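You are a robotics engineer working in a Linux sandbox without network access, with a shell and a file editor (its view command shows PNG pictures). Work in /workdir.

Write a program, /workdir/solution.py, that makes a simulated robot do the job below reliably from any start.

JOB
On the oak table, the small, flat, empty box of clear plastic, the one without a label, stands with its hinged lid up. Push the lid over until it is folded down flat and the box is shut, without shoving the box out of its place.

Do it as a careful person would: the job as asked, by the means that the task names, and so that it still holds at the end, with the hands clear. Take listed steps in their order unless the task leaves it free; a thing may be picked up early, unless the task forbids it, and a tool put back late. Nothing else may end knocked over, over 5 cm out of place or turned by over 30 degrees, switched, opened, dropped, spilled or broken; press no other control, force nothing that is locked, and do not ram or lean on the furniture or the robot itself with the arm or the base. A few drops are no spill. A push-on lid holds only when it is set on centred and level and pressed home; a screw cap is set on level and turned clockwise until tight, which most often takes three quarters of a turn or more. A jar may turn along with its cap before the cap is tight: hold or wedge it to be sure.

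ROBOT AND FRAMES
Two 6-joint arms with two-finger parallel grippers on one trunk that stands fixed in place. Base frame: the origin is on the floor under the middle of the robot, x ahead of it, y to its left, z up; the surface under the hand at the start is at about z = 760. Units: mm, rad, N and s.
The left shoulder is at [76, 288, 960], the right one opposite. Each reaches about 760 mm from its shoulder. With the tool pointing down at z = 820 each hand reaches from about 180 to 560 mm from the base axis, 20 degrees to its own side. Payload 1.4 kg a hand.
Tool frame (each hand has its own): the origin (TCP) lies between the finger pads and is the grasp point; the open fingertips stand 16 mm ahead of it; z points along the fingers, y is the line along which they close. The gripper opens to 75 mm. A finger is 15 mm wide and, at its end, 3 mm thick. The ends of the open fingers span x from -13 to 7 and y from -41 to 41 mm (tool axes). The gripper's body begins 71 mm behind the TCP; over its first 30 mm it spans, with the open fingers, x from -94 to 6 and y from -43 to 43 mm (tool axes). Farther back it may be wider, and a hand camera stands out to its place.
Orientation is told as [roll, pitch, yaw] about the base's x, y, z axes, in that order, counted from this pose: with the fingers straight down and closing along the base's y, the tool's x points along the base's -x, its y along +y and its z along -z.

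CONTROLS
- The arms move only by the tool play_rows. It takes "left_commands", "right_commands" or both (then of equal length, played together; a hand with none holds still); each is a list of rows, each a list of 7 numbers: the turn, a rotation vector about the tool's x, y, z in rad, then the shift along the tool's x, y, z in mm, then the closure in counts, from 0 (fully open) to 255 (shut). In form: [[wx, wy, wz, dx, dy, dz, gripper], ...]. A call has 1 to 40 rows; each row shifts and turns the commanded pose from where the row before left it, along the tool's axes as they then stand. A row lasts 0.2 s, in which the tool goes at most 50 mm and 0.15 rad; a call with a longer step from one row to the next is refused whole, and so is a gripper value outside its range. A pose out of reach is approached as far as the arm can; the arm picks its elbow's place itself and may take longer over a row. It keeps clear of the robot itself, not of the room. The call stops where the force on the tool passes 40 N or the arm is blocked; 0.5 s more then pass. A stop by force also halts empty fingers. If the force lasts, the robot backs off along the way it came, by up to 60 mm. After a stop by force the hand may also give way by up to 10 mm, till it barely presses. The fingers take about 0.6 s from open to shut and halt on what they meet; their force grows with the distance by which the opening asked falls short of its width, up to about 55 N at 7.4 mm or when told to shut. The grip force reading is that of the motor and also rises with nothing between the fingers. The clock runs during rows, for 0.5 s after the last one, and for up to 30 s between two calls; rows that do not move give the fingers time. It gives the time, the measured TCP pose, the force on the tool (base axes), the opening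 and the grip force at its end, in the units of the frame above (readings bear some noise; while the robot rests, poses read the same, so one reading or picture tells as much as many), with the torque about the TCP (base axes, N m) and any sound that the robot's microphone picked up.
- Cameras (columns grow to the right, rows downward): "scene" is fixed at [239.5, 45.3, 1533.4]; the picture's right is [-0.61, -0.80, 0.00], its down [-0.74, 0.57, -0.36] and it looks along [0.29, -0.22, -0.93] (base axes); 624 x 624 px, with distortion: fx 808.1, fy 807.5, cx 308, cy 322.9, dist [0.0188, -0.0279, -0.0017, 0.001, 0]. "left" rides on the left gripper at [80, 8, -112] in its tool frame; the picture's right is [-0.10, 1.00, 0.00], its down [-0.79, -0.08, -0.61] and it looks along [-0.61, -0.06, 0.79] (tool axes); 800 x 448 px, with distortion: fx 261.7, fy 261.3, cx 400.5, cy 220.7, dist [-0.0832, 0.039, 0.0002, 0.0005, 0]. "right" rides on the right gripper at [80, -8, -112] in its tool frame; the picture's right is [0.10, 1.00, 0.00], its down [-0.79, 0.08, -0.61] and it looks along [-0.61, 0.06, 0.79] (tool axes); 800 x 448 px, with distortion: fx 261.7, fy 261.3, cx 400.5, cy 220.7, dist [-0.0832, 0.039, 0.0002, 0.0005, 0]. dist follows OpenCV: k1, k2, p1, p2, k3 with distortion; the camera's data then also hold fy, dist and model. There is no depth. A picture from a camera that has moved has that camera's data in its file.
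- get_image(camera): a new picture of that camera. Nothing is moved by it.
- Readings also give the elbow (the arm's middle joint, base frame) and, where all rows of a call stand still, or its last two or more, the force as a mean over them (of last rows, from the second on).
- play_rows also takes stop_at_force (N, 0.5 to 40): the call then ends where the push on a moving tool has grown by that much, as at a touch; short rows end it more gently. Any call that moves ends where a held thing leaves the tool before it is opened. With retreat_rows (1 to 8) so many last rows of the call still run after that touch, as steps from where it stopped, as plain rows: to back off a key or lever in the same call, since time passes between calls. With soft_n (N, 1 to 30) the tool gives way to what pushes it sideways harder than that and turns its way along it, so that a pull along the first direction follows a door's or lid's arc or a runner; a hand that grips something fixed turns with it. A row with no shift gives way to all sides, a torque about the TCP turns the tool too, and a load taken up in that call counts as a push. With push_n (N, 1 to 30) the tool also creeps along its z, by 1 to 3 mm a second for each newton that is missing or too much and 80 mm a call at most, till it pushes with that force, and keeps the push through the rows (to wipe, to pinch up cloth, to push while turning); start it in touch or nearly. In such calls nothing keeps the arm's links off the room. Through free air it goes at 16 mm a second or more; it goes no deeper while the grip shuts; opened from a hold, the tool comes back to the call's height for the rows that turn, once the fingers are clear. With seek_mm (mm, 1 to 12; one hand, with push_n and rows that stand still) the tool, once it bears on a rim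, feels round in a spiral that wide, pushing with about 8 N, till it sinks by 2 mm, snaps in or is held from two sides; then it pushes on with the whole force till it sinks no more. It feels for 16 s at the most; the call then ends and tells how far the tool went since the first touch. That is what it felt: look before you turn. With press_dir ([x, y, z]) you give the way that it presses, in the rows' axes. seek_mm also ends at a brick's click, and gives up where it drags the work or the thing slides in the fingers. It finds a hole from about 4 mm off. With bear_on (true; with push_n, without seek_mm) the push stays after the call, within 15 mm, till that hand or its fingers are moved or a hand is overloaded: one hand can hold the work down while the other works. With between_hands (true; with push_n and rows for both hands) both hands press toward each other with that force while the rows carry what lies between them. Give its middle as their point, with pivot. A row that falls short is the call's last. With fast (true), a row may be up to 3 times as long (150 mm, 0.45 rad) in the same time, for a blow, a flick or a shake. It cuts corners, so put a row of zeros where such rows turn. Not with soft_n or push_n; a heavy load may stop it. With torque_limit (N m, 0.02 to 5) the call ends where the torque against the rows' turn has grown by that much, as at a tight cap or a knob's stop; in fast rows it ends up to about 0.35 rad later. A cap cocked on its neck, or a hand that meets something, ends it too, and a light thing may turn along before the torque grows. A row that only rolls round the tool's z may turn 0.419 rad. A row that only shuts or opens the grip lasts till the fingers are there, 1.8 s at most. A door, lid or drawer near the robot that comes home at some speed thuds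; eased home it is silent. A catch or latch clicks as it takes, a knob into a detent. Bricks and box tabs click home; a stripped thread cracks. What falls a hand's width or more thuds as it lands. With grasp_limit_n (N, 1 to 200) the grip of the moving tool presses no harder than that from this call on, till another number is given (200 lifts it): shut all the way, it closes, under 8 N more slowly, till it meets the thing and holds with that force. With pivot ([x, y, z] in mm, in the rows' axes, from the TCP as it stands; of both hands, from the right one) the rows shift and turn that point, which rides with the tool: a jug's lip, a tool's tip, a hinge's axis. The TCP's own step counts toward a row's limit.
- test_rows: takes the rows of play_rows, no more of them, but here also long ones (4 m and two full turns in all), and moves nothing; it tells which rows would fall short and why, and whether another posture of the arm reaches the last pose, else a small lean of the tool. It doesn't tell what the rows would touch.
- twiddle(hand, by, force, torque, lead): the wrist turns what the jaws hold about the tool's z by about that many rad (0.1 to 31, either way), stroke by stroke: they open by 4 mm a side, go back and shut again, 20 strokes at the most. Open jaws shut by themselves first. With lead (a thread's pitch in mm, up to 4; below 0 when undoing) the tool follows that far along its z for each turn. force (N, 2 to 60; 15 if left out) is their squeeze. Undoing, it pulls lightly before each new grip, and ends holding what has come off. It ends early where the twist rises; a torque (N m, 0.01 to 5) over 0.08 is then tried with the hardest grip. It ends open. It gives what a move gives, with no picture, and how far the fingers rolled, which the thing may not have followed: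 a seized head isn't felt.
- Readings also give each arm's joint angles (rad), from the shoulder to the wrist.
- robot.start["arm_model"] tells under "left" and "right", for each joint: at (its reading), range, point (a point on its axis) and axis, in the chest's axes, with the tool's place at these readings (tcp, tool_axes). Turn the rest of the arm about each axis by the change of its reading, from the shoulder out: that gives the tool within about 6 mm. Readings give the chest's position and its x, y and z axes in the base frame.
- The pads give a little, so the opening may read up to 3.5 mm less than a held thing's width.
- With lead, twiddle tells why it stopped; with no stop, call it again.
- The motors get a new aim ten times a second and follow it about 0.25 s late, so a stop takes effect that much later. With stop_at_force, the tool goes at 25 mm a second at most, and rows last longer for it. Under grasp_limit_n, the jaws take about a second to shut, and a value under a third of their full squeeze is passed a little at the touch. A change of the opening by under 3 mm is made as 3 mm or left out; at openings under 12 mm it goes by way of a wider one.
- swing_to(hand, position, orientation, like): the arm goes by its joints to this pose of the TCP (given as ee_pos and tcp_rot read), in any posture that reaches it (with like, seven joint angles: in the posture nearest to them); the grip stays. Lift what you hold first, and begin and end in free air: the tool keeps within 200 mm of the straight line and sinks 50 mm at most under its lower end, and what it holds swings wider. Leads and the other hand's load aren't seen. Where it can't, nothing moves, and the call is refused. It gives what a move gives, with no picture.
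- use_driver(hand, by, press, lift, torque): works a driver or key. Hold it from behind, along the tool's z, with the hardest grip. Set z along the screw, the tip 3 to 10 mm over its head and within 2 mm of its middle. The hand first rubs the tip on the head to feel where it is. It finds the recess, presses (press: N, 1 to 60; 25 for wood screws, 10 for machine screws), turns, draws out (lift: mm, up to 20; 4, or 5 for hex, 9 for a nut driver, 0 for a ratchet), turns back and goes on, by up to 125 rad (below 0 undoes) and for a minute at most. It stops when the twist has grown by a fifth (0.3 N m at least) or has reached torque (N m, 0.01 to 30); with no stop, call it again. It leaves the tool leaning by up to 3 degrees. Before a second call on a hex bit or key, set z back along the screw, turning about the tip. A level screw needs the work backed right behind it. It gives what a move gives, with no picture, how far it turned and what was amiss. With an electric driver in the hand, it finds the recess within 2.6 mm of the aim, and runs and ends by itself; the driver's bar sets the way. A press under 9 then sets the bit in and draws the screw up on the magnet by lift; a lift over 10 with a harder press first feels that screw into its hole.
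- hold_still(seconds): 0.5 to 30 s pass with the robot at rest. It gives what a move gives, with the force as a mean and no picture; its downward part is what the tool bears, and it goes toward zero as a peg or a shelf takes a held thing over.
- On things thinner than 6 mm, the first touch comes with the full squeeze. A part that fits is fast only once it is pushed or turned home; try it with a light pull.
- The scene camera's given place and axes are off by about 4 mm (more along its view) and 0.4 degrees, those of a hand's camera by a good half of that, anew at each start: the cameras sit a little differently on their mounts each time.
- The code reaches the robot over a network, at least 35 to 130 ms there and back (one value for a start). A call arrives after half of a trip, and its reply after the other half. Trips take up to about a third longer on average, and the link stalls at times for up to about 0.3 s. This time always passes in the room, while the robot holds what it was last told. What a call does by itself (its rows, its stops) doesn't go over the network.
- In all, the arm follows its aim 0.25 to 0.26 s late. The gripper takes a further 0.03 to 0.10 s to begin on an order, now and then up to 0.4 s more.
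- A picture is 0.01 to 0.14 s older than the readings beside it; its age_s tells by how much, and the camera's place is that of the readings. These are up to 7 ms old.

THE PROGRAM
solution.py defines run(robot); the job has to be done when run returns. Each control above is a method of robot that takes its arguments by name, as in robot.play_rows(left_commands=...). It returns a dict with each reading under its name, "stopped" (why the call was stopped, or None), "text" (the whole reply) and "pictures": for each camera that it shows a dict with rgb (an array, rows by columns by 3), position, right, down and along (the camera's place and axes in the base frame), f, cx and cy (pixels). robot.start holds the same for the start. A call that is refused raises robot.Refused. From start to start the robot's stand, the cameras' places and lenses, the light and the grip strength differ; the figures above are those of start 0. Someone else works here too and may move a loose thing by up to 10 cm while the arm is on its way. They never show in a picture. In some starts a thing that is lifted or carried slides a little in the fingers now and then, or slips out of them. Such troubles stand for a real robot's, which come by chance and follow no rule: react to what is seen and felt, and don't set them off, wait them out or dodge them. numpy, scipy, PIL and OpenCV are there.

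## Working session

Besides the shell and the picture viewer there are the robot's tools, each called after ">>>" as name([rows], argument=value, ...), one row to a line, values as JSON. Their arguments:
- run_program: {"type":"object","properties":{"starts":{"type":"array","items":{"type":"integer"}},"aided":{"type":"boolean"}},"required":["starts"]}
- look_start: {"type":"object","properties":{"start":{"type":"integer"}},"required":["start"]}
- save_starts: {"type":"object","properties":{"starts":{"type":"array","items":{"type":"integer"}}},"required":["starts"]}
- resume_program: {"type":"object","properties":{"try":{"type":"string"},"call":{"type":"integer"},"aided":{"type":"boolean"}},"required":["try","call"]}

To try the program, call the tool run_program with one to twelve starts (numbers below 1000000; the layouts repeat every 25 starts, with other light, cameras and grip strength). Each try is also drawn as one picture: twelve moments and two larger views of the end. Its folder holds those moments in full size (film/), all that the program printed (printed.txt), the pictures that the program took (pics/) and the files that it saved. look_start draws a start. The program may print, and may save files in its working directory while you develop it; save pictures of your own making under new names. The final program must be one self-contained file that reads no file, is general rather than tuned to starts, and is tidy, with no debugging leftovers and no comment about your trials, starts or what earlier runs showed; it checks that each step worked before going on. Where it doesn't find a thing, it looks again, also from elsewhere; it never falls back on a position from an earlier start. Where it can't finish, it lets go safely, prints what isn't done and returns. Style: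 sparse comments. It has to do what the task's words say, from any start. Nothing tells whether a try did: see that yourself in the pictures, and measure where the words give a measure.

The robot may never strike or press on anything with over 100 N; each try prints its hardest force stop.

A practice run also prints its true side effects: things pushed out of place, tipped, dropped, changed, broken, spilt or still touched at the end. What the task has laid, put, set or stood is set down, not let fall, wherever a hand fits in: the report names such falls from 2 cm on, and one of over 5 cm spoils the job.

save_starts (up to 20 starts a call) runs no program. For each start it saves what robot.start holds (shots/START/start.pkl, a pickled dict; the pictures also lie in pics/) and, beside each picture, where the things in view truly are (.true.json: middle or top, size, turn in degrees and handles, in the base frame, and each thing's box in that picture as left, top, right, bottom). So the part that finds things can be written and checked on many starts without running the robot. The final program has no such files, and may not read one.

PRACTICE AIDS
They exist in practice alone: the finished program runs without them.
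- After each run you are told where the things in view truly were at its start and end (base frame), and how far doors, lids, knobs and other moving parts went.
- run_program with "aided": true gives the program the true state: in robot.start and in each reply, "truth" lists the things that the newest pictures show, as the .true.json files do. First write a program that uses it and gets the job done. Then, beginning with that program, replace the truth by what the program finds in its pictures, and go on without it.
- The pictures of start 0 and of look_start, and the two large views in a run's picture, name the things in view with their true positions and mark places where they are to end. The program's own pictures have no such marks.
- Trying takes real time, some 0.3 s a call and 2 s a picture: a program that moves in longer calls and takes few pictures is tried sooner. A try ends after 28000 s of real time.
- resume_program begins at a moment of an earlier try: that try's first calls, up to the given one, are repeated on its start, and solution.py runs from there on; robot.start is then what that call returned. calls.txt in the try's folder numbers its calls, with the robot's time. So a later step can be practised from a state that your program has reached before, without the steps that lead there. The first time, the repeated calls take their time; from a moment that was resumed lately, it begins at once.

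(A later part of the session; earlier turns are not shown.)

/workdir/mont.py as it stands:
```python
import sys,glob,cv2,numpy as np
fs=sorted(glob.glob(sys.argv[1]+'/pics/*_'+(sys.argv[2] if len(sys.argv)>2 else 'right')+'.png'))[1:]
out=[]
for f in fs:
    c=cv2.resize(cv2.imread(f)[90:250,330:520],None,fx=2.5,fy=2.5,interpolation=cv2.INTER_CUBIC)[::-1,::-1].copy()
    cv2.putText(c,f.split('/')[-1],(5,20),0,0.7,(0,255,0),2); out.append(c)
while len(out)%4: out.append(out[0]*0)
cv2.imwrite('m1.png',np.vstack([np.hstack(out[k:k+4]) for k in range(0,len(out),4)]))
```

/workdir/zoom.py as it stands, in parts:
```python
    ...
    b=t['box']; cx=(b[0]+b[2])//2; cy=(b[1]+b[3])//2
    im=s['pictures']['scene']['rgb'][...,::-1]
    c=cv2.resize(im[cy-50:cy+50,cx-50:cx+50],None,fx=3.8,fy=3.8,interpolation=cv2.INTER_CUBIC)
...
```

>>> run_program(starts=[1,2,3,4,5,6,7,8,9,10,11,12], aided=true)

```text
start 1: the program ran to its end; ended at 30 s after 26 calls; force stops 0; side effects: none; picture: runs/004_start1/film.png
truly, at the start (base frame, mm): flat parts box lid middle [575.0, 26.0, 789.0], turned to 90.0 degrees (shut 0.0, open 170.0); insulating tape middle [445.0, 10.0, 769.0], turned 90.0 degrees; pliers middle [453.0, -198.0, 768.0], turned 94.0 degrees; black cap screw middle [428.0, 369.0, 766.0], turned 88.0 degrees; servo extension lead middle [559.0, 223.0, 761.0]; black cap screw middle [465.0, 368.0, 766.0], turned 88.0 degrees; black cap screw middle [480.0, 369.0, 766.0], turned 88.0 degrees; corner zip bag middle [545.0, 285.0, 761.0], turned 90.0 degrees; long silver screw middle [505.0, 346.0, 762.0], turned 90.0 degrees; black cap screw middle [471.0, 382.0, 766.0], turned 88.0 degrees; silver can motor middle [597.0, 180.0,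 767.0], turned -10.0 degrees; black cap screw middle [485.0, 384.0, 766.0], turned 88.0 degrees; long silver screw middle [526.0, 340.0, 762.0], turned 90.0 degrees; bare-ended red wire middle [598.0, 192.0, 762.0]; purple speed controller middle [606.0, 134.0, 765.0], turned 62.0 degrees; fan bag middle [593.0, 85.0, 762.0], turned 90.0 degrees
truly, at the end (base frame, mm): flat parts box lid middle [582.0, 29.0, 786.0], turned to 48.3 degrees (shut 0.0, open 170.0); black cap screw middle [428.0, 369.0, 766.0], turned 88.0 degrees; pliers middle [453.0, -198.0, 768.0], turned 94.0 degrees; black cap screw middle [465.0, 368.0, 766.0], turned 88.0 degrees; black cap screw middle [471.0, 382.0, 766.0], turned 88.0 degrees; black cap screw middle [480.0, 369.0, 766.0], turned 88.0 degrees; parts tray middle [455.0, 420.0, 770.0], turned 88.0 degrees; black cap screw middle [485.0, 384.0, 766.0], turned 88.0 degrees; long silver screw middle [505.0, 346.0, 762.0], turned 90.0 degrees; long silver screw middle [526.0, 340.0, 762.0], turned 90.0 degrees; corner zip bag middle [545.0, 285.0, 761.0], turned 90.0 degrees; servo extension lead middle [559.0, 223.0, 761.0]; brown screw carton lid middle [575.0, -248.0, 773.0], turned 93.0 degrees; brown screw carton middle [575.0, -248.0, 768.0], turned 93.0 degrees; 300 mAh battery pack middle [550.0, 422.0, 765.0], turned 84.0 degrees; insulating tape middle [445.0, 10.0, 769.0], turned 90.0 degrees
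truly, parts that move: flat parts box lid turns from 0 (shut) to 170 (open) degrees: 90 at the start, 38.1 to 90 on the way, 48.3 at the end; labelled parts box lid turns from 0 (shut) to 170 (open) degrees: -0 at the start, -0 to -0 on the way, -0 at the end
[576.0, 26.0, 771.0] 90.0; [576.0, 26.0, 771.0] 90.0; [576.0, 26.0, 771.0] 90.0; [576.0, 26.0, 771.0] 90.0; [576.0, 26.0, 771.0] 90.0; [576.0, 26.0, 771.0] 90.0; [576.0, 26.0, 771.0] 88.5; [576.0, 26.0, 771.0] 81.3; [571.0, 24.0, 769.0] 38.1; [572.0, 25.0, 771.0] 48.3;

start 2: the program ran to its end; ended at 29 s after 26 calls; force stops 0; side effects: none; picture: runs/004_start2/film.png
truly, at the start (base frame, mm): flat parts box lid middle [575.0, -24.0, 789.0], turned to 90.0 degrees (shut 0.0, open 170.0); insulating tape middle [445.0, -40.0, 769.0], turned 90.0 degrees; pliers middle [453.0, -248.0, 768.0], turned 94.0 degrees; silver hex driver middle [574.0, -76.0, 763.0], turned 90.0 degrees; small red plug middle [591.0, -44.0, 762.0], turned 105.0 degrees; deep-dish wheel middle [605.0, -173.0, 765.0], turned -11.0 degrees; flat parts box middle [593.0, -16.0, 765.0], turned 114.0 degrees; deep-dish wheel middle [586.0, -233.0, 765.0], turned 100.0 degrees; brown screw carton lid middle [575.0, -298.0, 773.0], turned 93.0 degrees; grey-spoked wheel middle [628.0, -147.0, 764.0], turned 63.0 degrees; deep-dish wheel middle [618.0, -208.0, 765.0], turned -48.0 degrees; brown screw carton middle [575.0, -298.0, 768.0], turned 93.0 degrees; fan bag middle [593.0, 35.0, 762.0], turned 90.0 degrees; grey-spoked wheel middle [649.0, -166.0, 764.0], turned 26.0 degrees; servo extension lead middle [559.0, 173.0, 761.0]; small cooling fan middle [616.0, 32.0, 762.0], turned 90.0 degrees
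truly, at the end (base frame, mm): flat parts box lid middle [592.0, -17.0, 773.0], turned to -0.0 degrees (shut 0.0, open 170.0); pliers middle [453.0, -248.0, 768.0], turned 94.0 degrees; parts tray middle [455.0, 370.0, 770.0], turned 88.0 degrees; hex driver middle [420.0, 540.0, 766.0], turned 94.0 degrees; corner zip bag middle [545.0, 235.0, 761.0], turned 90.0 degrees; 300 mAh battery pack middle [550.0, 372.0, 765.0], turned 84.0 degrees; insulating tape middle [445.0, -40.0, 769.0], turned 90.0 degrees; brown screw carton lid middle [575.0, -298.0, 773.0], turned 93.0 degrees; brown screw carton middle [575.0, -298.0, 768.0], turned 93.0 degrees; servo extension lead middle [559.0, 173.0, 761.0]; deep-dish wheel middle [586.0, -233.0, 765.0], turned 100.0 degrees; deep-dish wheel middle [605.0, -173.0, 765.0], turned -11.0 degrees; deep-dish wheel middle [618.0, -208.0, 765.0], turned -48.0 degrees; bare-ended red wire middle [598.0, 142.0, 762.0]; silver can motor middle [597.0, 130.0, 767.0], turned -10.0 degrees; deep-dish wheel middle [634.0, -237.0, 765.0], turned -122.0 degrees
truly, parts that move: flat parts box lid turns from 0 (shut) to 170 (open) degrees: 90 at the start, -0 to 90 on the way, -0 at the end; labelled parts box lid turns from 0 (shut) to 170 (open) degrees: -0 at the start, -0 to -0 on the way, -0 at the end
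[576.0, -24.0, 771.0] 90.0; [576.0, -24.0, 771.0] 90.0; [576.0, -24.0, 771.0] 90.0; [577.0, -24.0, 771.0] 87.5; [578.0, -24.0, 771.0] 52.2; [578.0, -24.0, 771.0] 18.4; [577.0, -24.0, 771.0] -0.0; [578.0, -24.0, 771.0] -0.0; [580.0, -23.0, 771.0] -0.0; [576.0, -25.0, 771.0] -0.0;

start 3: the program ran to its end; ended at 28 s after 26 calls; force stops 0; side effects: none; picture: runs/004_start3/film.png
truly, at the start (base frame, mm): flat parts box lid middle [575.0, -75.0, 789.0], turned to 90.0 degrees (shut 0.0, open 170.0); insulating tape middle [445.0, -90.0, 769.0], turned 90.0 degrees; pliers middle [453.0, -299.0, 768.0], turned 94.0 degrees; long silver screw middle [526.0, 240.0, 762.0], turned 90.0 degrees; corner zip bag middle [545.0, 185.0, 761.0], turned 90.0 degrees; parts tray middle [455.0, 320.0, 770.0], turned 88.0 degrees; servo extension lead middle [559.0, 123.0, 761.0]; silver hex driver middle [574.0, -126.0, 763.0], turned 90.0 degrees; silver can motor middle [597.0, 80.0, 767.0], turned -10.0 degrees; bare-ended red wire middle [598.0, 92.0, 762.0]; 300 mAh battery pack middle [550.0, 322.0, 765.0], turned 84.0 degrees; servo socket middle [613.0, 104.0, 762.0], turned 30.0 degrees; deep-dish wheel middle [586.0, -283.0, 765.0], turned 100.0 degrees; deep-dish wheel middle [605.0, -223.0, 765.0], turned -11.0 degrees; small red plug middle [591.0, -94.0, 762.0], turned 105.0 degrees; servo plug middle [623.0, 116.0, 762.0], turned -5.0 degrees
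truly, at the end (base frame, mm): flat parts box lid middle [592.0, -67.0, 773.0], turned to -0.0 degrees (shut 0.0, open 170.0); black cap screw middle [428.0, 269.0, 766.0], turned 88.0 degrees; black cap screw middle [427.0, 373.0, 766.0], turned 88.0 degrees; parts tray middle [455.0, 320.0, 770.0], turned 88.0 degrees; pliers middle [453.0, -299.0, 768.0], turned 94.0 degrees; black cap screw middle [465.0, 267.0, 766.0], turned 88.0 degrees; black cap screw middle [471.0, 281.0, 766.0], turned 88.0 degrees; black cap screw middle [480.0, 269.0, 766.0], turned 88.0 degrees; black cap screw middle [485.0, 284.0, 766.0], turned 88.0 degrees; black cap screw middle [474.0, 372.0, 766.0], turned 88.0 degrees; long silver screw middle [505.0, 246.0, 762.0], turned 90.0 degrees; hex driver middle [420.0, 490.0, 766.0], turned 94.0 degrees; insulating tape middle [445.0, -90.0, 769.0], turned 90.0 degrees; long silver screw middle [526.0, 240.0, 762.0], turned 90.0 degrees; 300 mAh pack plug middle [528.0, 356.0, 763.0], turned -168.0 degrees; 300 mAh battery pack middle [550.0, 322.0, 765.0], turned 84.0 degrees
truly, parts that move: flat parts box lid turns from 0 (shut) to 170 (open) degrees: 90 at the start, -0 to 90 on the way, -0 at the end; labelled parts box lid turns from 0 (shut) to 170 (open) degrees: -0 at the start, -0 to -0 on the way, -0 at the end
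[576.0, -74.0, 771.0] 90.0; [576.0, -74.0, 771.0] 90.0; [576.0, -74.0, 771.0] 90.0; [576.0, -74.0, 771.0] 86.5; [577.0, -74.0, 771.0] 58.2; [577.0, -74.0, 771.0] 29.3; [577.0, -74.0, 771.0] 20.1; [576.0, -74.0, 771.0] 7.6; [577.0, -74.0, 771.0] -0.0; [576.0, -74.0, 771.0] -0.0;

start 4: the program ran to its end; ended at 28 s after 26 calls; force stops 0; side effects: none; picture: runs/004_start4/film.png
truly, at the start (base frame, mm): flat parts box lid middle [575.0, 25.0, 789.0], turned to 90.0 degrees (shut 0.0, open 170.0); pliers middle [453.0, -199.0, 768.0], turned 94.0 degrees; insulating tape middle [445.0, 10.0, 769.0], turned 90.0 degrees; deep-dish wheel middle [586.0, -183.0, 765.0], turned 100.0 degrees; brown screw carton lid middle [575.0, -248.0, 773.0], turned 93.0 degrees; brown screw carton middle [575.0, -248.0, 768.0], turned 93.0 degrees; deep-dish wheel middle [605.0, -123.0, 765.0], turned -11.0 degrees; silver hex driver middle [574.0, -26.0, 763.0], turned 90.0 degrees; deep-dish wheel middle [617.0, -158.0, 765.0], turned -48.0 degrees; grey-spoked wheel middle [628.0, -97.0, 764.0], turned 63.0 degrees; small red plug middle [591.0, 6.0, 762.0], turned 105.0 degrees; deep-dish wheel middle [634.0, -187.0, 765.0], turned -122.0 degrees; grey-spoked wheel middle [649.0, -117.0, 764.0], turned 26.0 degrees; flat parts box middle [593.0, 34.0, 765.0], turned 114.0 degrees; deep-dish wheel middle [655.0, -154.0, 765.0], turned -85.0 degrees; tiny beige plug middle [658.0, -132.0, 761.0], turned -160.0 degrees
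truly, at the end (base frame, mm): flat parts box lid middle [590.0, 32.0, 773.0], turned to -0.0 degrees (shut 0.0, open 170.0); pliers middle [453.0, -199.0, 768.0], turned 94.0 degrees; parts tray middle [455.0, 420.0, 770.0], turned 88.0 degrees; corner zip bag middle [545.0, 285.0, 761.0], turned 90.0 degrees; servo extension lead middle [559.0, 223.0, 761.0]; brown screw carton lid middle [575.0, -248.0, 773.0], turned 93.0 degrees; brown screw carton middle [575.0, -248.0, 768.0], turned 93.0 degrees; 300 mAh battery pack middle [550.0, 422.0, 765.0], turned 84.0 degrees; 300 mAh pack plug middle [528.0, 456.0, 763.0], turned -168.0 degrees; insulating tape middle [445.0, 10.0, 769.0], turned 90.0 degrees; deep-dish wheel middle [586.0, -183.0, 765.0], turned 100.0 degrees; hex driver middle [420.0, 590.0, 766.0], turned 94.0 degrees; silver can motor middle [597.0, 180.0, 767.0], turned -10.0 degrees; bare-ended red wire middle [598.0, 192.0, 762.0]; grey parts carton lid middle [610.0, -406.0, 787.0], turned -178.0 degrees; grey parts carton middle [610.0, -406.0, 777.0], turned -178.0 degrees
truly, parts that move: flat parts box lid turns from 0 (shut) to 170 (open) degrees: 90 at the start, -0 to 90 on the way, -0 at the end; labelled parts box lid turns from 0 (shut) to 170 (open) degrees: -0 at the start, -0 to -0 on the way, -0 at the end
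[576.0, 26.0, 771.0] 90.0; [576.0, 26.0, 771.0] 90.0; [576.0, 26.0, 771.0] 90.0; [576.0, 26.0, 771.0] 85.8; [577.0, 26.0, 771.0] 58.2; [577.0, 26.0, 771.0] 30.4; [577.0, 26.0, 771.0] 26.2; [576.0, 26.0, 771.0] 6.5; [576.0, 26.0, 771.0] -0.0; [574.0, 25.0, 771.0] -0.0;

start 5: the program ran to its end; ended at 30 s after 26 calls; force stops 0; side effects: none; picture: runs/004_start5/film.png
truly, at the start (base frame, mm): flat parts box lid middle [575.0, -25.0, 789.0], turned to 90.0 degrees (shut 0.0, open 170.0); pliers middle [453.0, -249.0, 768.0], turned 94.0 degrees; insulating tape middle [445.0, -40.0, 769.0], turned 90.0 degrees; deep-dish wheel middle [586.0, -233.0, 765.0], turned 100.0 degrees; brown screw carton lid middle [575.0, -298.0, 773.0], turned 93.0 degrees; brown screw carton middle [575.0, -298.0, 768.0], turned 93.0 degrees; deep-dish wheel middle [605.0, -173.0, 765.0], turned -11.0 degrees; silver hex driver middle [574.0, -76.0, 763.0], turned 90.0 degrees; deep-dish wheel middle [617.0, -208.0, 765.0], turned -48.0 degrees; grey-spoked wheel middle [628.0, -147.0, 764.0], turned 63.0 degrees; deep-dish wheel middle [634.0, -237.0, 765.0], turned -122.0 degrees; small red plug middle [591.0, -44.0, 762.0], turned 105.0 degrees; black cap screw middle [428.0, 319.0, 766.0], turned 88.0 degrees; grey-spoked wheel middle [649.0, -167.0, 764.0], turned 26.0 degrees; flat parts box middle [593.0, -16.0, 765.0], turned 114.0 degrees; deep-dish wheel middle [655.0, -204.0, 765.0], turned -85.0 degrees
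truly, at the end (base frame, mm): flat parts box lid middle [592.0, -17.0, 773.0], turned to -0.0 degrees (shut 0.0, open 170.0); black cap screw middle [428.0, 319.0, 766.0], turned 88.0 degrees; pliers middle [453.0, -249.0, 768.0], turned 94.0 degrees; black cap screw middle [465.0, 317.0, 766.0], turned 88.0 degrees; parts tray middle [455.0, 370.0, 770.0], turned 88.0 degrees; black cap screw middle [471.0, 331.0, 766.0], turned 88.0 degrees; black cap screw middle [480.0, 319.0, 766.0], turned 88.0 degrees; black cap screw middle [485.0, 334.0, 766.0], turned 88.0 degrees; long silver screw middle [505.0, 296.0, 762.0], turned 90.0 degrees; long silver screw middle [526.0, 290.0, 762.0], turned 90.0 degrees; hex driver middle [420.0, 540.0, 766.0], turned 94.0 degrees; corner zip bag middle [545.0, 235.0, 761.0], turned 90.0 degrees; 300 mAh battery pack middle [550.0, 372.0, 765.0], turned 84.0 degrees; insulating tape middle [445.0, -40.0, 769.0], turned 90.0 degrees; brown screw carton lid middle [575.0, -298.0, 773.0], turned 93.0 degrees; brown screw carton middle [575.0, -298.0, 768.0], turned 93.0 degrees
truly, parts that move: flat parts box lid turns from 0 (shut) to 170 (open) degrees: 90 at the start, -0 to 90 on the way, -0 at the end; labelled parts box lid turns from 0 (shut) to 170 (open) degrees: -0 at the start, -0 to -0 on the way, -0 at the end
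[576.0, -24.0, 771.0] 90.0; [576.0, -24.0, 771.0] 90.0; [576.0, -24.0, 771.0] 90.0; [577.0, -24.0, 771.0] 81.0; [577.0, -24.0, 771.0] 46.3; [577.0, -24.0, 771.0] 12.9; [577.0, -24.0, 771.0] 5.7; [578.0, -23.0, 771.0] -0.0; [580.0, -22.0, 771.0] -0.0; [576.0, -24.0, 771.0] -0.0;

start 6: the program ran to its end; ended at 29 s after 26 calls; force stops 0; side effects: none; picture: runs/004_start6/film.png
truly, at the start (base frame, mm): flat parts box lid middle [575.0, -75.0, 789.0], turned to 90.0 degrees (shut 0.0, open 170.0); insulating tape middle [445.0, -90.0, 769.0], turned 90.0 degrees; pliers middle [453.0, -299.0, 768.0], turned 94.0 degrees; black cap screw middle [428.0, 269.0, 766.0], turned 88.0 degrees; silver hex driver middle [574.0, -126.0, 763.0], turned 90.0 degrees; black cap screw middle [465.0, 267.0, 766.0], turned 88.0 degrees; small red plug middle [591.0, -94.0, 762.0], turned 105.0 degrees; servo extension lead middle [559.0, 123.0, 761.0]; black cap screw middle [480.0, 269.0, 766.0], turned 88.0 degrees; deep-dish wheel middle [605.0, -223.0, 765.0], turned -11.0 degrees; deep-dish wheel middle [586.0, -283.0, 765.0], turned 100.0 degrees; flat parts box middle [593.0, -66.0, 765.0], turned 114.0 degrees; long silver screw middle [505.0, 246.0, 762.0], turned 90.0 degrees; corner zip bag middle [545.0, 185.0, 761.0], turned 90.0 degrees; long silver screw middle [526.0, 240.0, 762.0], turned 90.0 degrees; grey-spoked wheel middle [628.0, -197.0, 764.0], turned 63.0 degrees
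truly, at the end (base frame, mm): flat parts box lid middle [591.0, -67.0, 773.0], turned to -0.0 degrees (shut 0.0, open 170.0); black cap screw middle [428.0, 269.0, 766.0], turned 88.0 degrees; pliers middle [453.0, -299.0, 768.0], turned 94.0 degrees; parts tray middle [455.0, 320.0, 770.0], turned 88.0 degrees; black cap screw middle [465.0, 267.0, 766.0], turned 88.0 degrees; black cap screw middle [480.0, 269.0, 766.0], turned 88.0 degrees; long silver screw middle [505.0, 246.0, 762.0], turned 90.0 degrees; hex driver middle [420.0, 490.0, 766.0], turned 94.0 degrees; insulating tape middle [445.0, -90.0, 769.0], turned 90.0 degrees; long silver screw middle [526.0, 240.0, 762.0], turned 90.0 degrees; 300 mAh pack plug middle [528.0, 356.0, 763.0], turned -168.0 degrees; 300 mAh battery pack middle [550.0, 322.0, 765.0], turned 84.0 degrees; corner zip bag middle [545.0, 185.0, 761.0], turned 90.0 degrees; brown screw carton lid middle [575.0, -348.0, 773.0], turned 93.0 degrees; brown screw carton middle [575.0, -348.0, 768.0], turned 93.0 degrees; deep-dish wheel middle [586.0, -283.0, 765.0], turned 100.0 degrees
truly, parts that move: flat parts box lid turns from 0 (shut) to 170 (open) degrees: 90 at the start, -0 to 90 on the way, -0 at the end; labelled parts box lid turns from 0 (shut) to 170 (open) degrees: -0 at the start, -0 to -0 on the way, -0 at the end
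[576.0, -74.0, 771.0] 90.0; [576.0, -74.0, 771.0] 90.0; [576.0, -74.0, 771.0] 90.0; [576.0, -74.0, 771.0] 79.5; [577.0, -74.0, 771.0] 48.9; [577.0, -74.0, 771.0] 23.2; [577.0, -74.0, 771.0] 14.3; [576.0, -74.0, 771.0] -0.0; [577.0, -73.0, 771.0] -0.0; [575.0, -74.0, 771.0] -0.0;

start 7: the program ran to its end; ended at 29 s after 26 calls; force stops 0; side effects: none; picture: runs/004_start7/film.png
truly, at the start (base frame, mm): flat parts box lid middle [575.0, 25.0, 789.0], turned to 90.0 degrees (shut 0.0, open 170.0); insulating tape middle [445.0, 10.0, 769.0], turned 90.0 degrees; pliers middle [453.0, -199.0, 768.0], turned 94.0 degrees; servo extension lead middle [559.0, 223.0, 761.0]; corner zip bag middle [545.0, 285.0, 761.0], turned 90.0 degrees; long silver screw middle [505.0, 346.0, 762.0], turned 90.0 degrees; long silver screw middle [526.0, 340.0, 762.0], turned 90.0 degrees; silver can motor middle [597.0, 180.0, 767.0], turned -10.0 degrees; bare-ended red wire middle [598.0, 192.0, 762.0]; purple speed controller middle [606.0, 134.0, 765.0], turned 62.0 degrees; parts tray middle [455.0, 420.0, 770.0], turned 88.0 degrees; silver hex driver middle [574.0, -26.0, 763.0], turned 90.0 degrees; servo socket middle [613.0, 204.0, 762.0], turned 30.0 degrees; fan bag middle [593.0, 85.0, 762.0], turned 90.0 degrees; deep-dish wheel middle [586.0, -183.0, 765.0], turned 100.0 degrees; black motor wire middle [620.0, 160.0, 762.0]
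truly, at the end (base frame, mm): flat parts box lid middle [590.0, 32.0, 773.0], turned to -0.0 degrees (shut 0.0, open 170.0); pliers middle [453.0, -199.0, 768.0], turned 94.0 degrees; black cap screw middle [465.0, 367.0, 766.0], turned 88.0 degrees; black cap screw middle [471.0, 381.0, 766.0], turned 88.0 degrees; parts tray middle [455.0, 420.0, 770.0], turned 88.0 degrees; black cap screw middle [485.0, 384.0, 766.0], turned 88.0 degrees; long silver screw middle [505.0, 346.0, 762.0], turned 90.0 degrees; black cap screw middle [427.0, 473.0, 766.0], turned 88.0 degrees; long silver screw middle [526.0, 340.0, 762.0], turned 90.0 degrees; corner zip bag middle [545.0, 285.0, 761.0], turned 90.0 degrees; servo extension lead middle [559.0, 223.0, 761.0]; brown screw carton lid middle [575.0, -248.0, 773.0], turned 93.0 degrees; brown screw carton middle [575.0, -248.0, 768.0], turned 93.0 degrees; 300 mAh battery pack middle [550.0, 422.0, 765.0], turned 84.0 degrees; 300 mAh pack plug middle [528.0, 456.0, 763.0], turned -168.0 degrees; insulating tape middle [445.0, 10.0, 769.0], turned 90.0 degrees
truly, parts that move: flat parts box lid turns from 0 (shut) to 170 (open) degrees: 90 at the start, -0 to 90 on the way, -0 at the end; labelled parts box lid turns from 0 (shut) to 170 (open) degrees: -0 at the start, -0 to -0 on the way, -0 at the end
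[576.0, 26.0, 771.0] 90.0; [576.0, 26.0, 771.0] 90.0; [576.0, 26.0, 771.0] 90.0; [576.0, 26.0, 771.0] 81.7; [577.0, 26.0, 771.0] 50.0; [577.0, 26.0, 771.0] 17.5; [576.0, 26.0, 771.0] 7.5; [577.0, 26.0, 771.0] -0.0; [578.0, 27.0, 771.0] -0.0; [574.0, 24.0, 771.0] -0.0;

start 8: the program ran to its end; ended at 29 s after 26 calls; force stops 0; side effects: none; picture: runs/004_start8/film.png
truly, at the start (base frame, mm): flat parts box lid middle [575.0, -25.0, 789.0], turned to 90.0 degrees (shut 0.0, open 170.0); pliers middle [453.0, -249.0, 768.0], turned 94.0 degrees; insulating tape middle [445.0, -40.0, 769.0], turned 90.0 degrees; deep-dish wheel middle [586.0, -233.0, 765.0], turned 100.0 degrees; brown screw carton lid middle [575.0, -298.0, 773.0], turned 93.0 degrees; brown screw carton middle [575.0, -298.0, 768.0], turned 93.0 degrees; deep-dish wheel middle [605.0, -173.0, 765.0], turned -11.0 degrees; silver hex driver middle [574.0, -76.0, 763.0], turned 90.0 degrees; deep-dish wheel middle [617.0, -208.0, 765.0], turned -48.0 degrees; grey-spoked wheel middle [628.0, -147.0, 764.0], turned 63.0 degrees; small red plug middle [591.0, -44.0, 762.0], turned 105.0 degrees; deep-dish wheel middle [634.0, -237.0, 765.0], turned -122.0 degrees; long silver screw middle [505.0, 296.0, 762.0], turned 90.0 degrees; servo extension lead middle [559.0, 173.0, 761.0]; corner zip bag middle [545.0, 235.0, 761.0], turned 90.0 degrees; long silver screw middle [526.0, 290.0, 762.0], turned 90.0 degrees
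truly, at the end (base frame, mm): flat parts box lid middle [592.0, -17.0, 775.0], turned to 7.9 degrees (shut 0.0, open 170.0); pliers middle [453.0, -249.0, 768.0], turned 94.0 degrees; parts tray middle [455.0, 370.0, 770.0], turned 88.0 degrees; long silver screw middle [505.0, 296.0, 762.0], turned 90.0 degrees; long silver screw middle [526.0, 290.0, 762.0], turned 90.0 degrees; hex driver middle [420.0, 540.0, 766.0], turned 94.0 degrees; corner zip bag middle [545.0, 235.0, 761.0], turned 90.0 degrees; insulating tape middle [445.0, -40.0, 769.0], turned 90.0 degrees; 300 mAh battery pack middle [550.0, 372.0, 765.0], turned 84.0 degrees; brown screw carton lid middle [575.0, -298.0, 773.0], turned 93.0 degrees; brown screw carton middle [575.0, -298.0, 768.0], turned 93.0 degrees; servo extension lead middle [559.0, 173.0, 761.0]; deep-dish wheel middle [586.0, -233.0, 765.0], turned 100.0 degrees; deep-dish wheel middle [605.0, -173.0, 765.0], turned -11.0 degrees; deep-dish wheel middle [617.0, -208.0, 765.0], turned -48.0 degrees; bare-ended red wire middle [598.0, 142.0, 762.0]
truly, parts that move: flat parts box lid turns from 0 (shut) to 170 (open) degrees: 90 at the start, 7.9 to 90 on the way, 7.9 at the end; labelled parts box lid turns from 0 (shut) to 170 (open) degrees: -0 at the start, -0 to -0 on the way, -0 at the end
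[576.0, -24.0, 771.0] 90.0; [576.0, -24.0, 771.0] 90.0; [576.0, -24.0, 771.0] 90.0; [576.0, -24.0, 771.0] 90.0; [576.0, -24.0, 771.0] 64.1; [576.0, -24.0, 771.0] 40.9; [576.0, -24.0, 771.0] 33.0; [576.0, -24.0, 771.0] 22.8; [576.0, -24.0, 771.0] 13.4; [576.0, -24.0, 771.0] 7.9;

start 9: the program ran to its end; ended at 28 s after 26 calls; force stops 0; side effects: none; picture: runs/004_start9/film.png
truly, at the start (base frame, mm): flat parts box lid middle [575.0, -75.0, 789.0], turned to 90.0 degrees (shut 0.0, open 170.0); pliers middle [453.0, -299.0, 768.0], turned 94.0 degrees; insulating tape middle [445.0, -90.0, 769.0], turned 90.0 degrees; deep-dish wheel middle [586.0, -283.0, 765.0], turned 100.0 degrees; brown screw carton lid middle [575.0, -348.0, 773.0], turned 93.0 degrees; brown screw carton middle [575.0, -348.0, 768.0], turned 93.0 degrees; deep-dish wheel middle [605.0, -223.0, 765.0], turned -11.0 degrees; silver hex driver middle [574.0, -126.0, 763.0], turned 90.0 degrees; deep-dish wheel middle [617.0, -258.0, 765.0], turned -48.0 degrees; long silver screw middle [505.0, 246.0, 762.0], turned 90.0 degrees; parts tray middle [455.0, 320.0, 770.0], turned 88.0 degrees; grey-spoked wheel middle [628.0, -197.0, 764.0], turned 63.0 degrees; deep-dish wheel middle [634.0, -287.0, 765.0], turned -122.0 degrees; long silver screw middle [526.0, 240.0, 762.0], turned 90.0 degrees; corner zip bag middle [545.0, 185.0, 761.0], turned 90.0 degrees; servo extension lead middle [559.0, 123.0, 761.0]
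truly, at the end (base frame, mm): flat parts box lid middle [591.0, -67.0, 773.0], turned to -0.0 degrees (shut 0.0, open 170.0); parts tray middle [455.0, 320.0, 770.0], turned 88.0 degrees; pliers middle [453.0, -299.0, 768.0], turned 94.0 degrees; long silver screw middle [505.0, 246.0, 762.0], turned 90.0 degrees; hex driver middle [420.0, 490.0, 766.0], turned 94.0 degrees; insulating tape middle [445.0, -90.0, 769.0], turned 90.0 degrees; long silver screw middle [526.0, 240.0, 762.0], turned 90.0 degrees; 300 mAh battery pack middle [550.0, 322.0, 765.0], turned 84.0 degrees; corner zip bag middle [545.0, 185.0, 761.0], turned 90.0 degrees; brown screw carton lid middle [575.0, -348.0, 773.0], turned 93.0 degrees; brown screw carton middle [575.0, -348.0, 768.0], turned 93.0 degrees; deep-dish wheel middle [586.0, -283.0, 765.0], turned 100.0 degrees; servo extension lead middle [559.0, 123.0, 761.0]; hex driver middle [462.0, 518.0, 766.0], turned -99.0 degrees; hex driver middle [508.0, 498.0, 766.0], turned -78.0 degrees; deep-dish wheel middle [605.0, -223.0, 765.0], turned -11.0 degrees
truly, parts that move: flat parts box lid turns from 0 (shut) to 170 (open) degrees: 90 at the start, -0 to 90 on the way, -0 at the end; labelled parts box lid turns from 0 (shut) to 170 (open) degrees: -0 at the start, -0 to -0 on the way, -0 at the end
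[576.0, -74.0, 771.0] 90.0; [576.0, -74.0, 771.0] 90.0; [576.0, -74.0, 771.0] 90.0; [577.0, -74.0, 771.0] 81.7; [577.0, -73.0, 771.0] 54.3; [577.0, -74.0, 771.0] 28.2; [577.0, -74.0, 771.0] 18.5; [577.0, -74.0, 771.0] -0.0; [577.0, -73.0, 771.0] -0.0; [574.0, -74.0, 771.0] -0.0;

start 10: the program ran to its end; ended at 31 s after 26 calls; force stops 0; side effects: none; picture: runs/004_start10/film.png
truly, at the start (base frame, mm): flat parts box lid middle [575.0, 25.0, 789.0], turned to 90.0 degrees (shut 0.0, open 170.0); insulating tape middle [445.0, 10.0, 769.0], turned 90.0 degrees; pliers middle [453.0, -199.0, 768.0], turned 94.0 degrees; silver hex driver middle [574.0, -26.0, 763.0], turned 90.0 degrees; deep-dish wheel middle [586.0, -183.0, 765.0], turned 100.0 degrees; deep-dish wheel middle [605.0, -123.0, 765.0], turned -11.0 degrees; brown screw carton lid middle [575.0, -248.0, 773.0], turned 93.0 degrees; small red plug middle [591.0, 6.0, 762.0], turned 105.0 degrees; brown screw carton middle [575.0, -248.0, 768.0], turned 93.0 degrees; servo extension lead middle [559.0, 223.0, 761.0]; deep-dish wheel middle [617.0, -158.0, 765.0], turned -48.0 degrees; flat parts box middle [593.0, 34.0, 765.0], turned 114.0 degrees; grey-spoked wheel middle [628.0, -97.0, 764.0], turned 63.0 degrees; corner zip bag middle [545.0, 285.0, 761.0], turned 90.0 degrees; silver can motor middle [597.0, 180.0, 767.0], turned -10.0 degrees; deep-dish wheel middle [634.0, -187.0, 765.0], turned -122.0 degrees
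truly, at the end (base frame, mm): flat parts box lid middle [591.0, 32.0, 773.0], turned to -0.0 degrees (shut 0.0, open 170.0); pliers middle [453.0, -199.0, 768.0], turned 94.0 degrees; black cap screw middle [465.0, 367.0, 766.0], turned 88.0 degrees; black cap screw middle [471.0, 381.0, 766.0], turned 88.0 degrees; parts tray middle [455.0, 420.0, 770.0], turned 88.0 degrees; black cap screw middle [485.0, 384.0, 766.0], turned 88.0 degrees; long silver screw middle [505.0, 346.0, 762.0], turned 90.0 degrees; long silver screw middle [526.0, 340.0, 762.0], turned 90.0 degrees; corner zip bag middle [545.0, 285.0, 761.0], turned 90.0 degrees; black cap screw middle [474.0, 472.0, 766.0], turned 88.0 degrees; servo extension lead middle [559.0, 223.0, 761.0]; brown screw carton lid middle [575.0, -248.0, 773.0], turned 93.0 degrees; brown screw carton middle [575.0, -248.0, 768.0], turned 93.0 degrees; 300 mAh battery pack middle [550.0, 422.0, 765.0], turned 84.0 degrees; 300 mAh pack plug middle [528.0, 456.0, 763.0], turned -168.0 degrees; insulating tape middle [445.0, 10.0, 769.0], turned 90.0 degrees
truly, parts that move: flat parts box lid turns from 0 (shut) to 170 (open) degrees: 90 at the start, -0 to 90 on the way, -0 at the end; labelled parts box lid turns from 0 (shut) to 170 (open) degrees: -0 at the start, -0 to -0 on the way, -0 at the end
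[576.0, 26.0, 771.0] 90.0; [576.0, 26.0, 771.0] 90.0; [576.0, 26.0, 771.0] 90.0; [576.0, 26.0, 771.0] 86.3; [577.0, 26.0, 771.0] 59.4; [577.0, 26.0, 771.0] 34.1; [577.0, 26.0, 771.0] 26.6; [577.0, 26.0, 771.0] 16.6; [576.0, 26.0, 771.0] -0.0; [575.0, 25.0, 771.0] -0.0;

start 11: the program ran to its end; ended at 28 s after 26 calls; force stops 0; side effects: none; picture: runs/004_start11/film.png
truly, at the start (base frame, mm): flat parts box lid middle [575.0, -24.0, 789.0], turned to 90.0 degrees (shut 0.0, open 170.0); corner zip bag middle [545.0, 235.0, 761.0], turned 90.0 degrees; servo extension lead middle [559.0, 173.0, 761.0]; parts tray middle [455.0, 370.0, 770.0], turned 88.0 degrees; silver can motor middle [597.0, 130.0, 767.0], turned -10.0 degrees; bare-ended red wire middle [598.0, 142.0, 762.0]; insulating tape middle [445.0, -40.0, 769.0], turned 90.0 degrees; servo socket middle [613.0, 155.0, 762.0], turned 30.0 degrees; servo plug middle [623.0, 166.0, 762.0], turned -5.0 degrees; 300 mAh battery pack middle [550.0, 372.0, 765.0], turned 84.0 degrees; purple speed controller middle [606.0, 84.0, 765.0], turned 62.0 degrees; black motor wire middle [620.0, 110.0, 762.0]; 300 mAh pack plug middle [528.0, 406.0, 763.0], turned -168.0 degrees; gold bullet plug middle [632.0, 135.0, 761.0], turned 118.0 degrees; black controller lead middle [634.0, 105.0, 761.0]; fan bag middle [593.0, 35.0, 762.0], turned 90.0 degrees
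truly, at the end (base frame, mm): flat parts box lid middle [591.0, -17.0, 773.0], turned to -0.0 degrees (shut 0.0, open 170.0); pliers middle [453.0, -248.0, 768.0], turned 94.0 degrees; parts tray middle [455.0, 370.0, 770.0], turned 88.0 degrees; corner zip bag middle [545.0, 235.0, 761.0], turned 90.0 degrees; hex driver middle [420.0, 540.0, 766.0], turned 94.0 degrees; 300 mAh pack plug middle [528.0, 406.0, 763.0], turned -168.0 degrees; 300 mAh battery pack middle [550.0, 372.0, 765.0], turned 84.0 degrees; insulating tape middle [445.0, -40.0, 769.0], turned 90.0 degrees; brown screw carton lid middle [575.0, -298.0, 773.0], turned 93.0 degrees; brown screw carton middle [575.0, -298.0, 768.0], turned 93.0 degrees; servo extension lead middle [559.0, 173.0, 761.0]; deep-dish wheel middle [586.0, -233.0, 765.0], turned 100.0 degrees; deep-dish wheel middle [605.0, -173.0, 765.0], turned -11.0 degrees; deep-dish wheel middle [618.0, -208.0, 765.0], turned -48.0 degrees; bare-ended red wire middle [598.0, 142.0, 762.0]; silver can motor middle [597.0, 130.0, 767.0], turned -10.0 degrees
truly, parts that move: flat parts box lid turns from 0 (shut) to 170 (open) degrees: 90 at the start, -0 to 90 on the way, -0 at the end; labelled parts box lid turns from 0 (shut) to 170 (open) degrees: -0 at the start, -0 to -0 on the way, -0 at the end
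[576.0, -24.0, 771.0] 90.0; [576.0, -24.0, 771.0] 90.0; [576.0, -24.0, 771.0] 90.0; [576.0, -24.0, 771.0] 86.0; [577.0, -24.0, 771.0] 56.1; [578.0, -24.0, 771.0] 28.9; [577.0, -24.0, 771.0] 15.3; [576.0, -24.0, 771.0] -0.0; [578.0, -24.0, 771.0] -0.0; [575.0, -25.0, 771.0] -0.0;

start 12: the program ran to its end; ended at 31 s after 26 calls; force stops 0; side effects: none; picture: runs/004_start12/film.png
truly, at the start (base frame, mm): flat parts box lid middle [575.0, -75.0, 789.0], turned to 90.0 degrees (shut 0.0, open 170.0); insulating tape middle [445.0, -90.0, 769.0], turned 90.0 degrees; pliers middle [453.0, -299.0, 768.0], turned 94.0 degrees; silver hex driver middle [574.0, -126.0, 763.0], turned 90.0 degrees; small red plug middle [591.0, -94.0, 762.0], turned 105.0 degrees; deep-dish wheel middle [605.0, -223.0, 765.0], turned -11.0 degrees; deep-dish wheel middle [586.0, -283.0, 765.0], turned 100.0 degrees; flat parts box middle [593.0, -66.0, 765.0], turned 114.0 degrees; grey-spoked wheel middle [628.0, -197.0, 764.0], turned 63.0 degrees; deep-dish wheel middle [617.0, -258.0, 765.0], turned -48.0 degrees; brown screw carton lid middle [575.0, -348.0, 773.0], turned 93.0 degrees; brown screw carton middle [575.0, -348.0, 768.0], turned 93.0 degrees; fan bag middle [593.0, -15.0, 762.0], turned 90.0 degrees; grey-spoked wheel middle [649.0, -217.0, 764.0], turned 26.0 degrees; black charge lead middle [651.0, -121.0, 761.0]; red charge lead middle [652.0, -119.0, 761.0]
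truly, at the end (base frame, mm): flat parts box lid middle [590.0, -67.0, 773.0], turned to -0.0 degrees (shut 0.0, open 170.0); black cap screw middle [427.0, 373.0, 766.0], turned 88.0 degrees; pliers middle [453.0, -299.0, 768.0], turned 94.0 degrees; parts tray middle [455.0, 320.0, 770.0], turned 88.0 degrees; black cap screw middle [471.0, 281.0, 766.0], turned 88.0 degrees; black cap screw middle [485.0, 284.0, 766.0], turned 88.0 degrees; black cap screw middle [474.0, 372.0, 766.0], turned 88.0 degrees; hex driver middle [420.0, 490.0, 766.0], turned 94.0 degrees; long silver screw middle [505.0, 246.0, 762.0], turned 90.0 degrees; insulating tape middle [445.0, -90.0, 769.0], turned 90.0 degrees; long silver screw middle [526.0, 240.0, 762.0], turned 90.0 degrees; 300 mAh pack plug middle [528.0, 356.0, 763.0], turned -168.0 degrees; 300 mAh battery pack middle [550.0, 322.0, 765.0], turned 84.0 degrees; red battery lead middle [546.0, 351.0, 764.0]; black battery lead middle [548.0, 353.0, 764.0]; corner zip bag middle [545.0, 185.0, 761.0], turned 90.0 degrees
truly, parts that move: flat parts box lid turns from 0 (shut) to 170 (open) degrees: 90 at the start, -0 to 90 on the way, -0 at the end; labelled parts box lid turns from 0 (shut) to 170 (open) degrees: -0 at the start, -0 to -0 on the way, -0 at the end
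[576.0, -74.0, 771.0] 90.0; [576.0, -74.0, 771.0] 90.0; [576.0, -74.0, 771.0] 90.0; [577.0, -74.0, 771.0] 85.9; [577.0, -74.0, 771.0] 53.7; [577.0, -74.0, 771.0] 26.2; [577.0, -74.0, 771.0] 16.5; [576.0, -74.0, 771.0] -0.0; [577.0, -74.0, 771.0] -0.0; [574.0, -75.0, 771.0] -0.0;
```

```bash
cd /workdir; python3 mont.py runs/004_start1; python3 - <<'E'
import pickle,cv2,numpy as np
out=[]
for i in range(1,13):
    L=pickle.load(open(f'runs/004_start{i}/log.pkl','rb'))
    c=cv2.resize(L[3]['pictures']['right']['rgb'][90:250,330:520,::-1],None,fx=2.5,fy=2.5,interpolation=cv2.INTER_CUBIC)[::-1,::-1].copy()
    p=L[3]['pictures']['right']; print(i,p['f'],p['cx'],p['cy'],p['dist'],p['rgb'].shape)
    cv2.putText(c,str(i),(5,20),0,0.7,(0,255,0),2); out.append(c)
cv2.imwrite('m2.png',np.vstack([np.hstack(out[k:k+4]) for k in range(0,len(out),4)]))
print(L[3].keys())
E
```

```text
1 261.7 400.5 220.7 [-0.0832  0.039   0.0002  0.0005  0.    ] (448, 800, 3)
2 261.7 400.5 220.7 [-0.0832  0.039   0.0002  0.0005  0.    ] (448, 800, 3)
3 261.7 400.5 220.7 [-0.0832  0.039   0.0002  0.0005  0.    ] (448, 800, 3)
4 261.7 400.5 220.7 [-0.0832  0.039   0.0002  0.0005  0.    ] (448, 800, 3)
5 261.7 400.5 220.7 [-0.0832  0.039   0.0002  0.0005  0.    ] (448, 800, 3)
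6 261.7 400.5 220.7 [-0.0832  0.039   0.0002  0.0005  0.    ] (448, 800, 3)
7 261.7 400.5 220.7 [-0.0832  0.039   0.0002  0.0005  0.    ] (448, 800, 3)
8 261.7 400.5 220.7 [-0.0832  0.039   0.0002  0.0005  0.    ] (448, 800, 3)
9 261.7 400.5 220.7 [-0.0832  0.039   0.0002  0.0005  0.    ] (448, 800, 3)
10 261.7 400.5 220.7 [-0.0832  0.039   0.0002  0.0005  0.    ] (448, 800, 3)
11 261.7 400.5 220.7 [-0.0832  0.039   0.0002  0.0005  0.    ] (448, 800, 3)
12 261.7 400.5 220.7 [-0.0832  0.039   0.0002  0.0005  0.    ] (448, 800, 3)
dict_keys(['stopped', 'text', 'taken', 'truth', 'pictures'])
```

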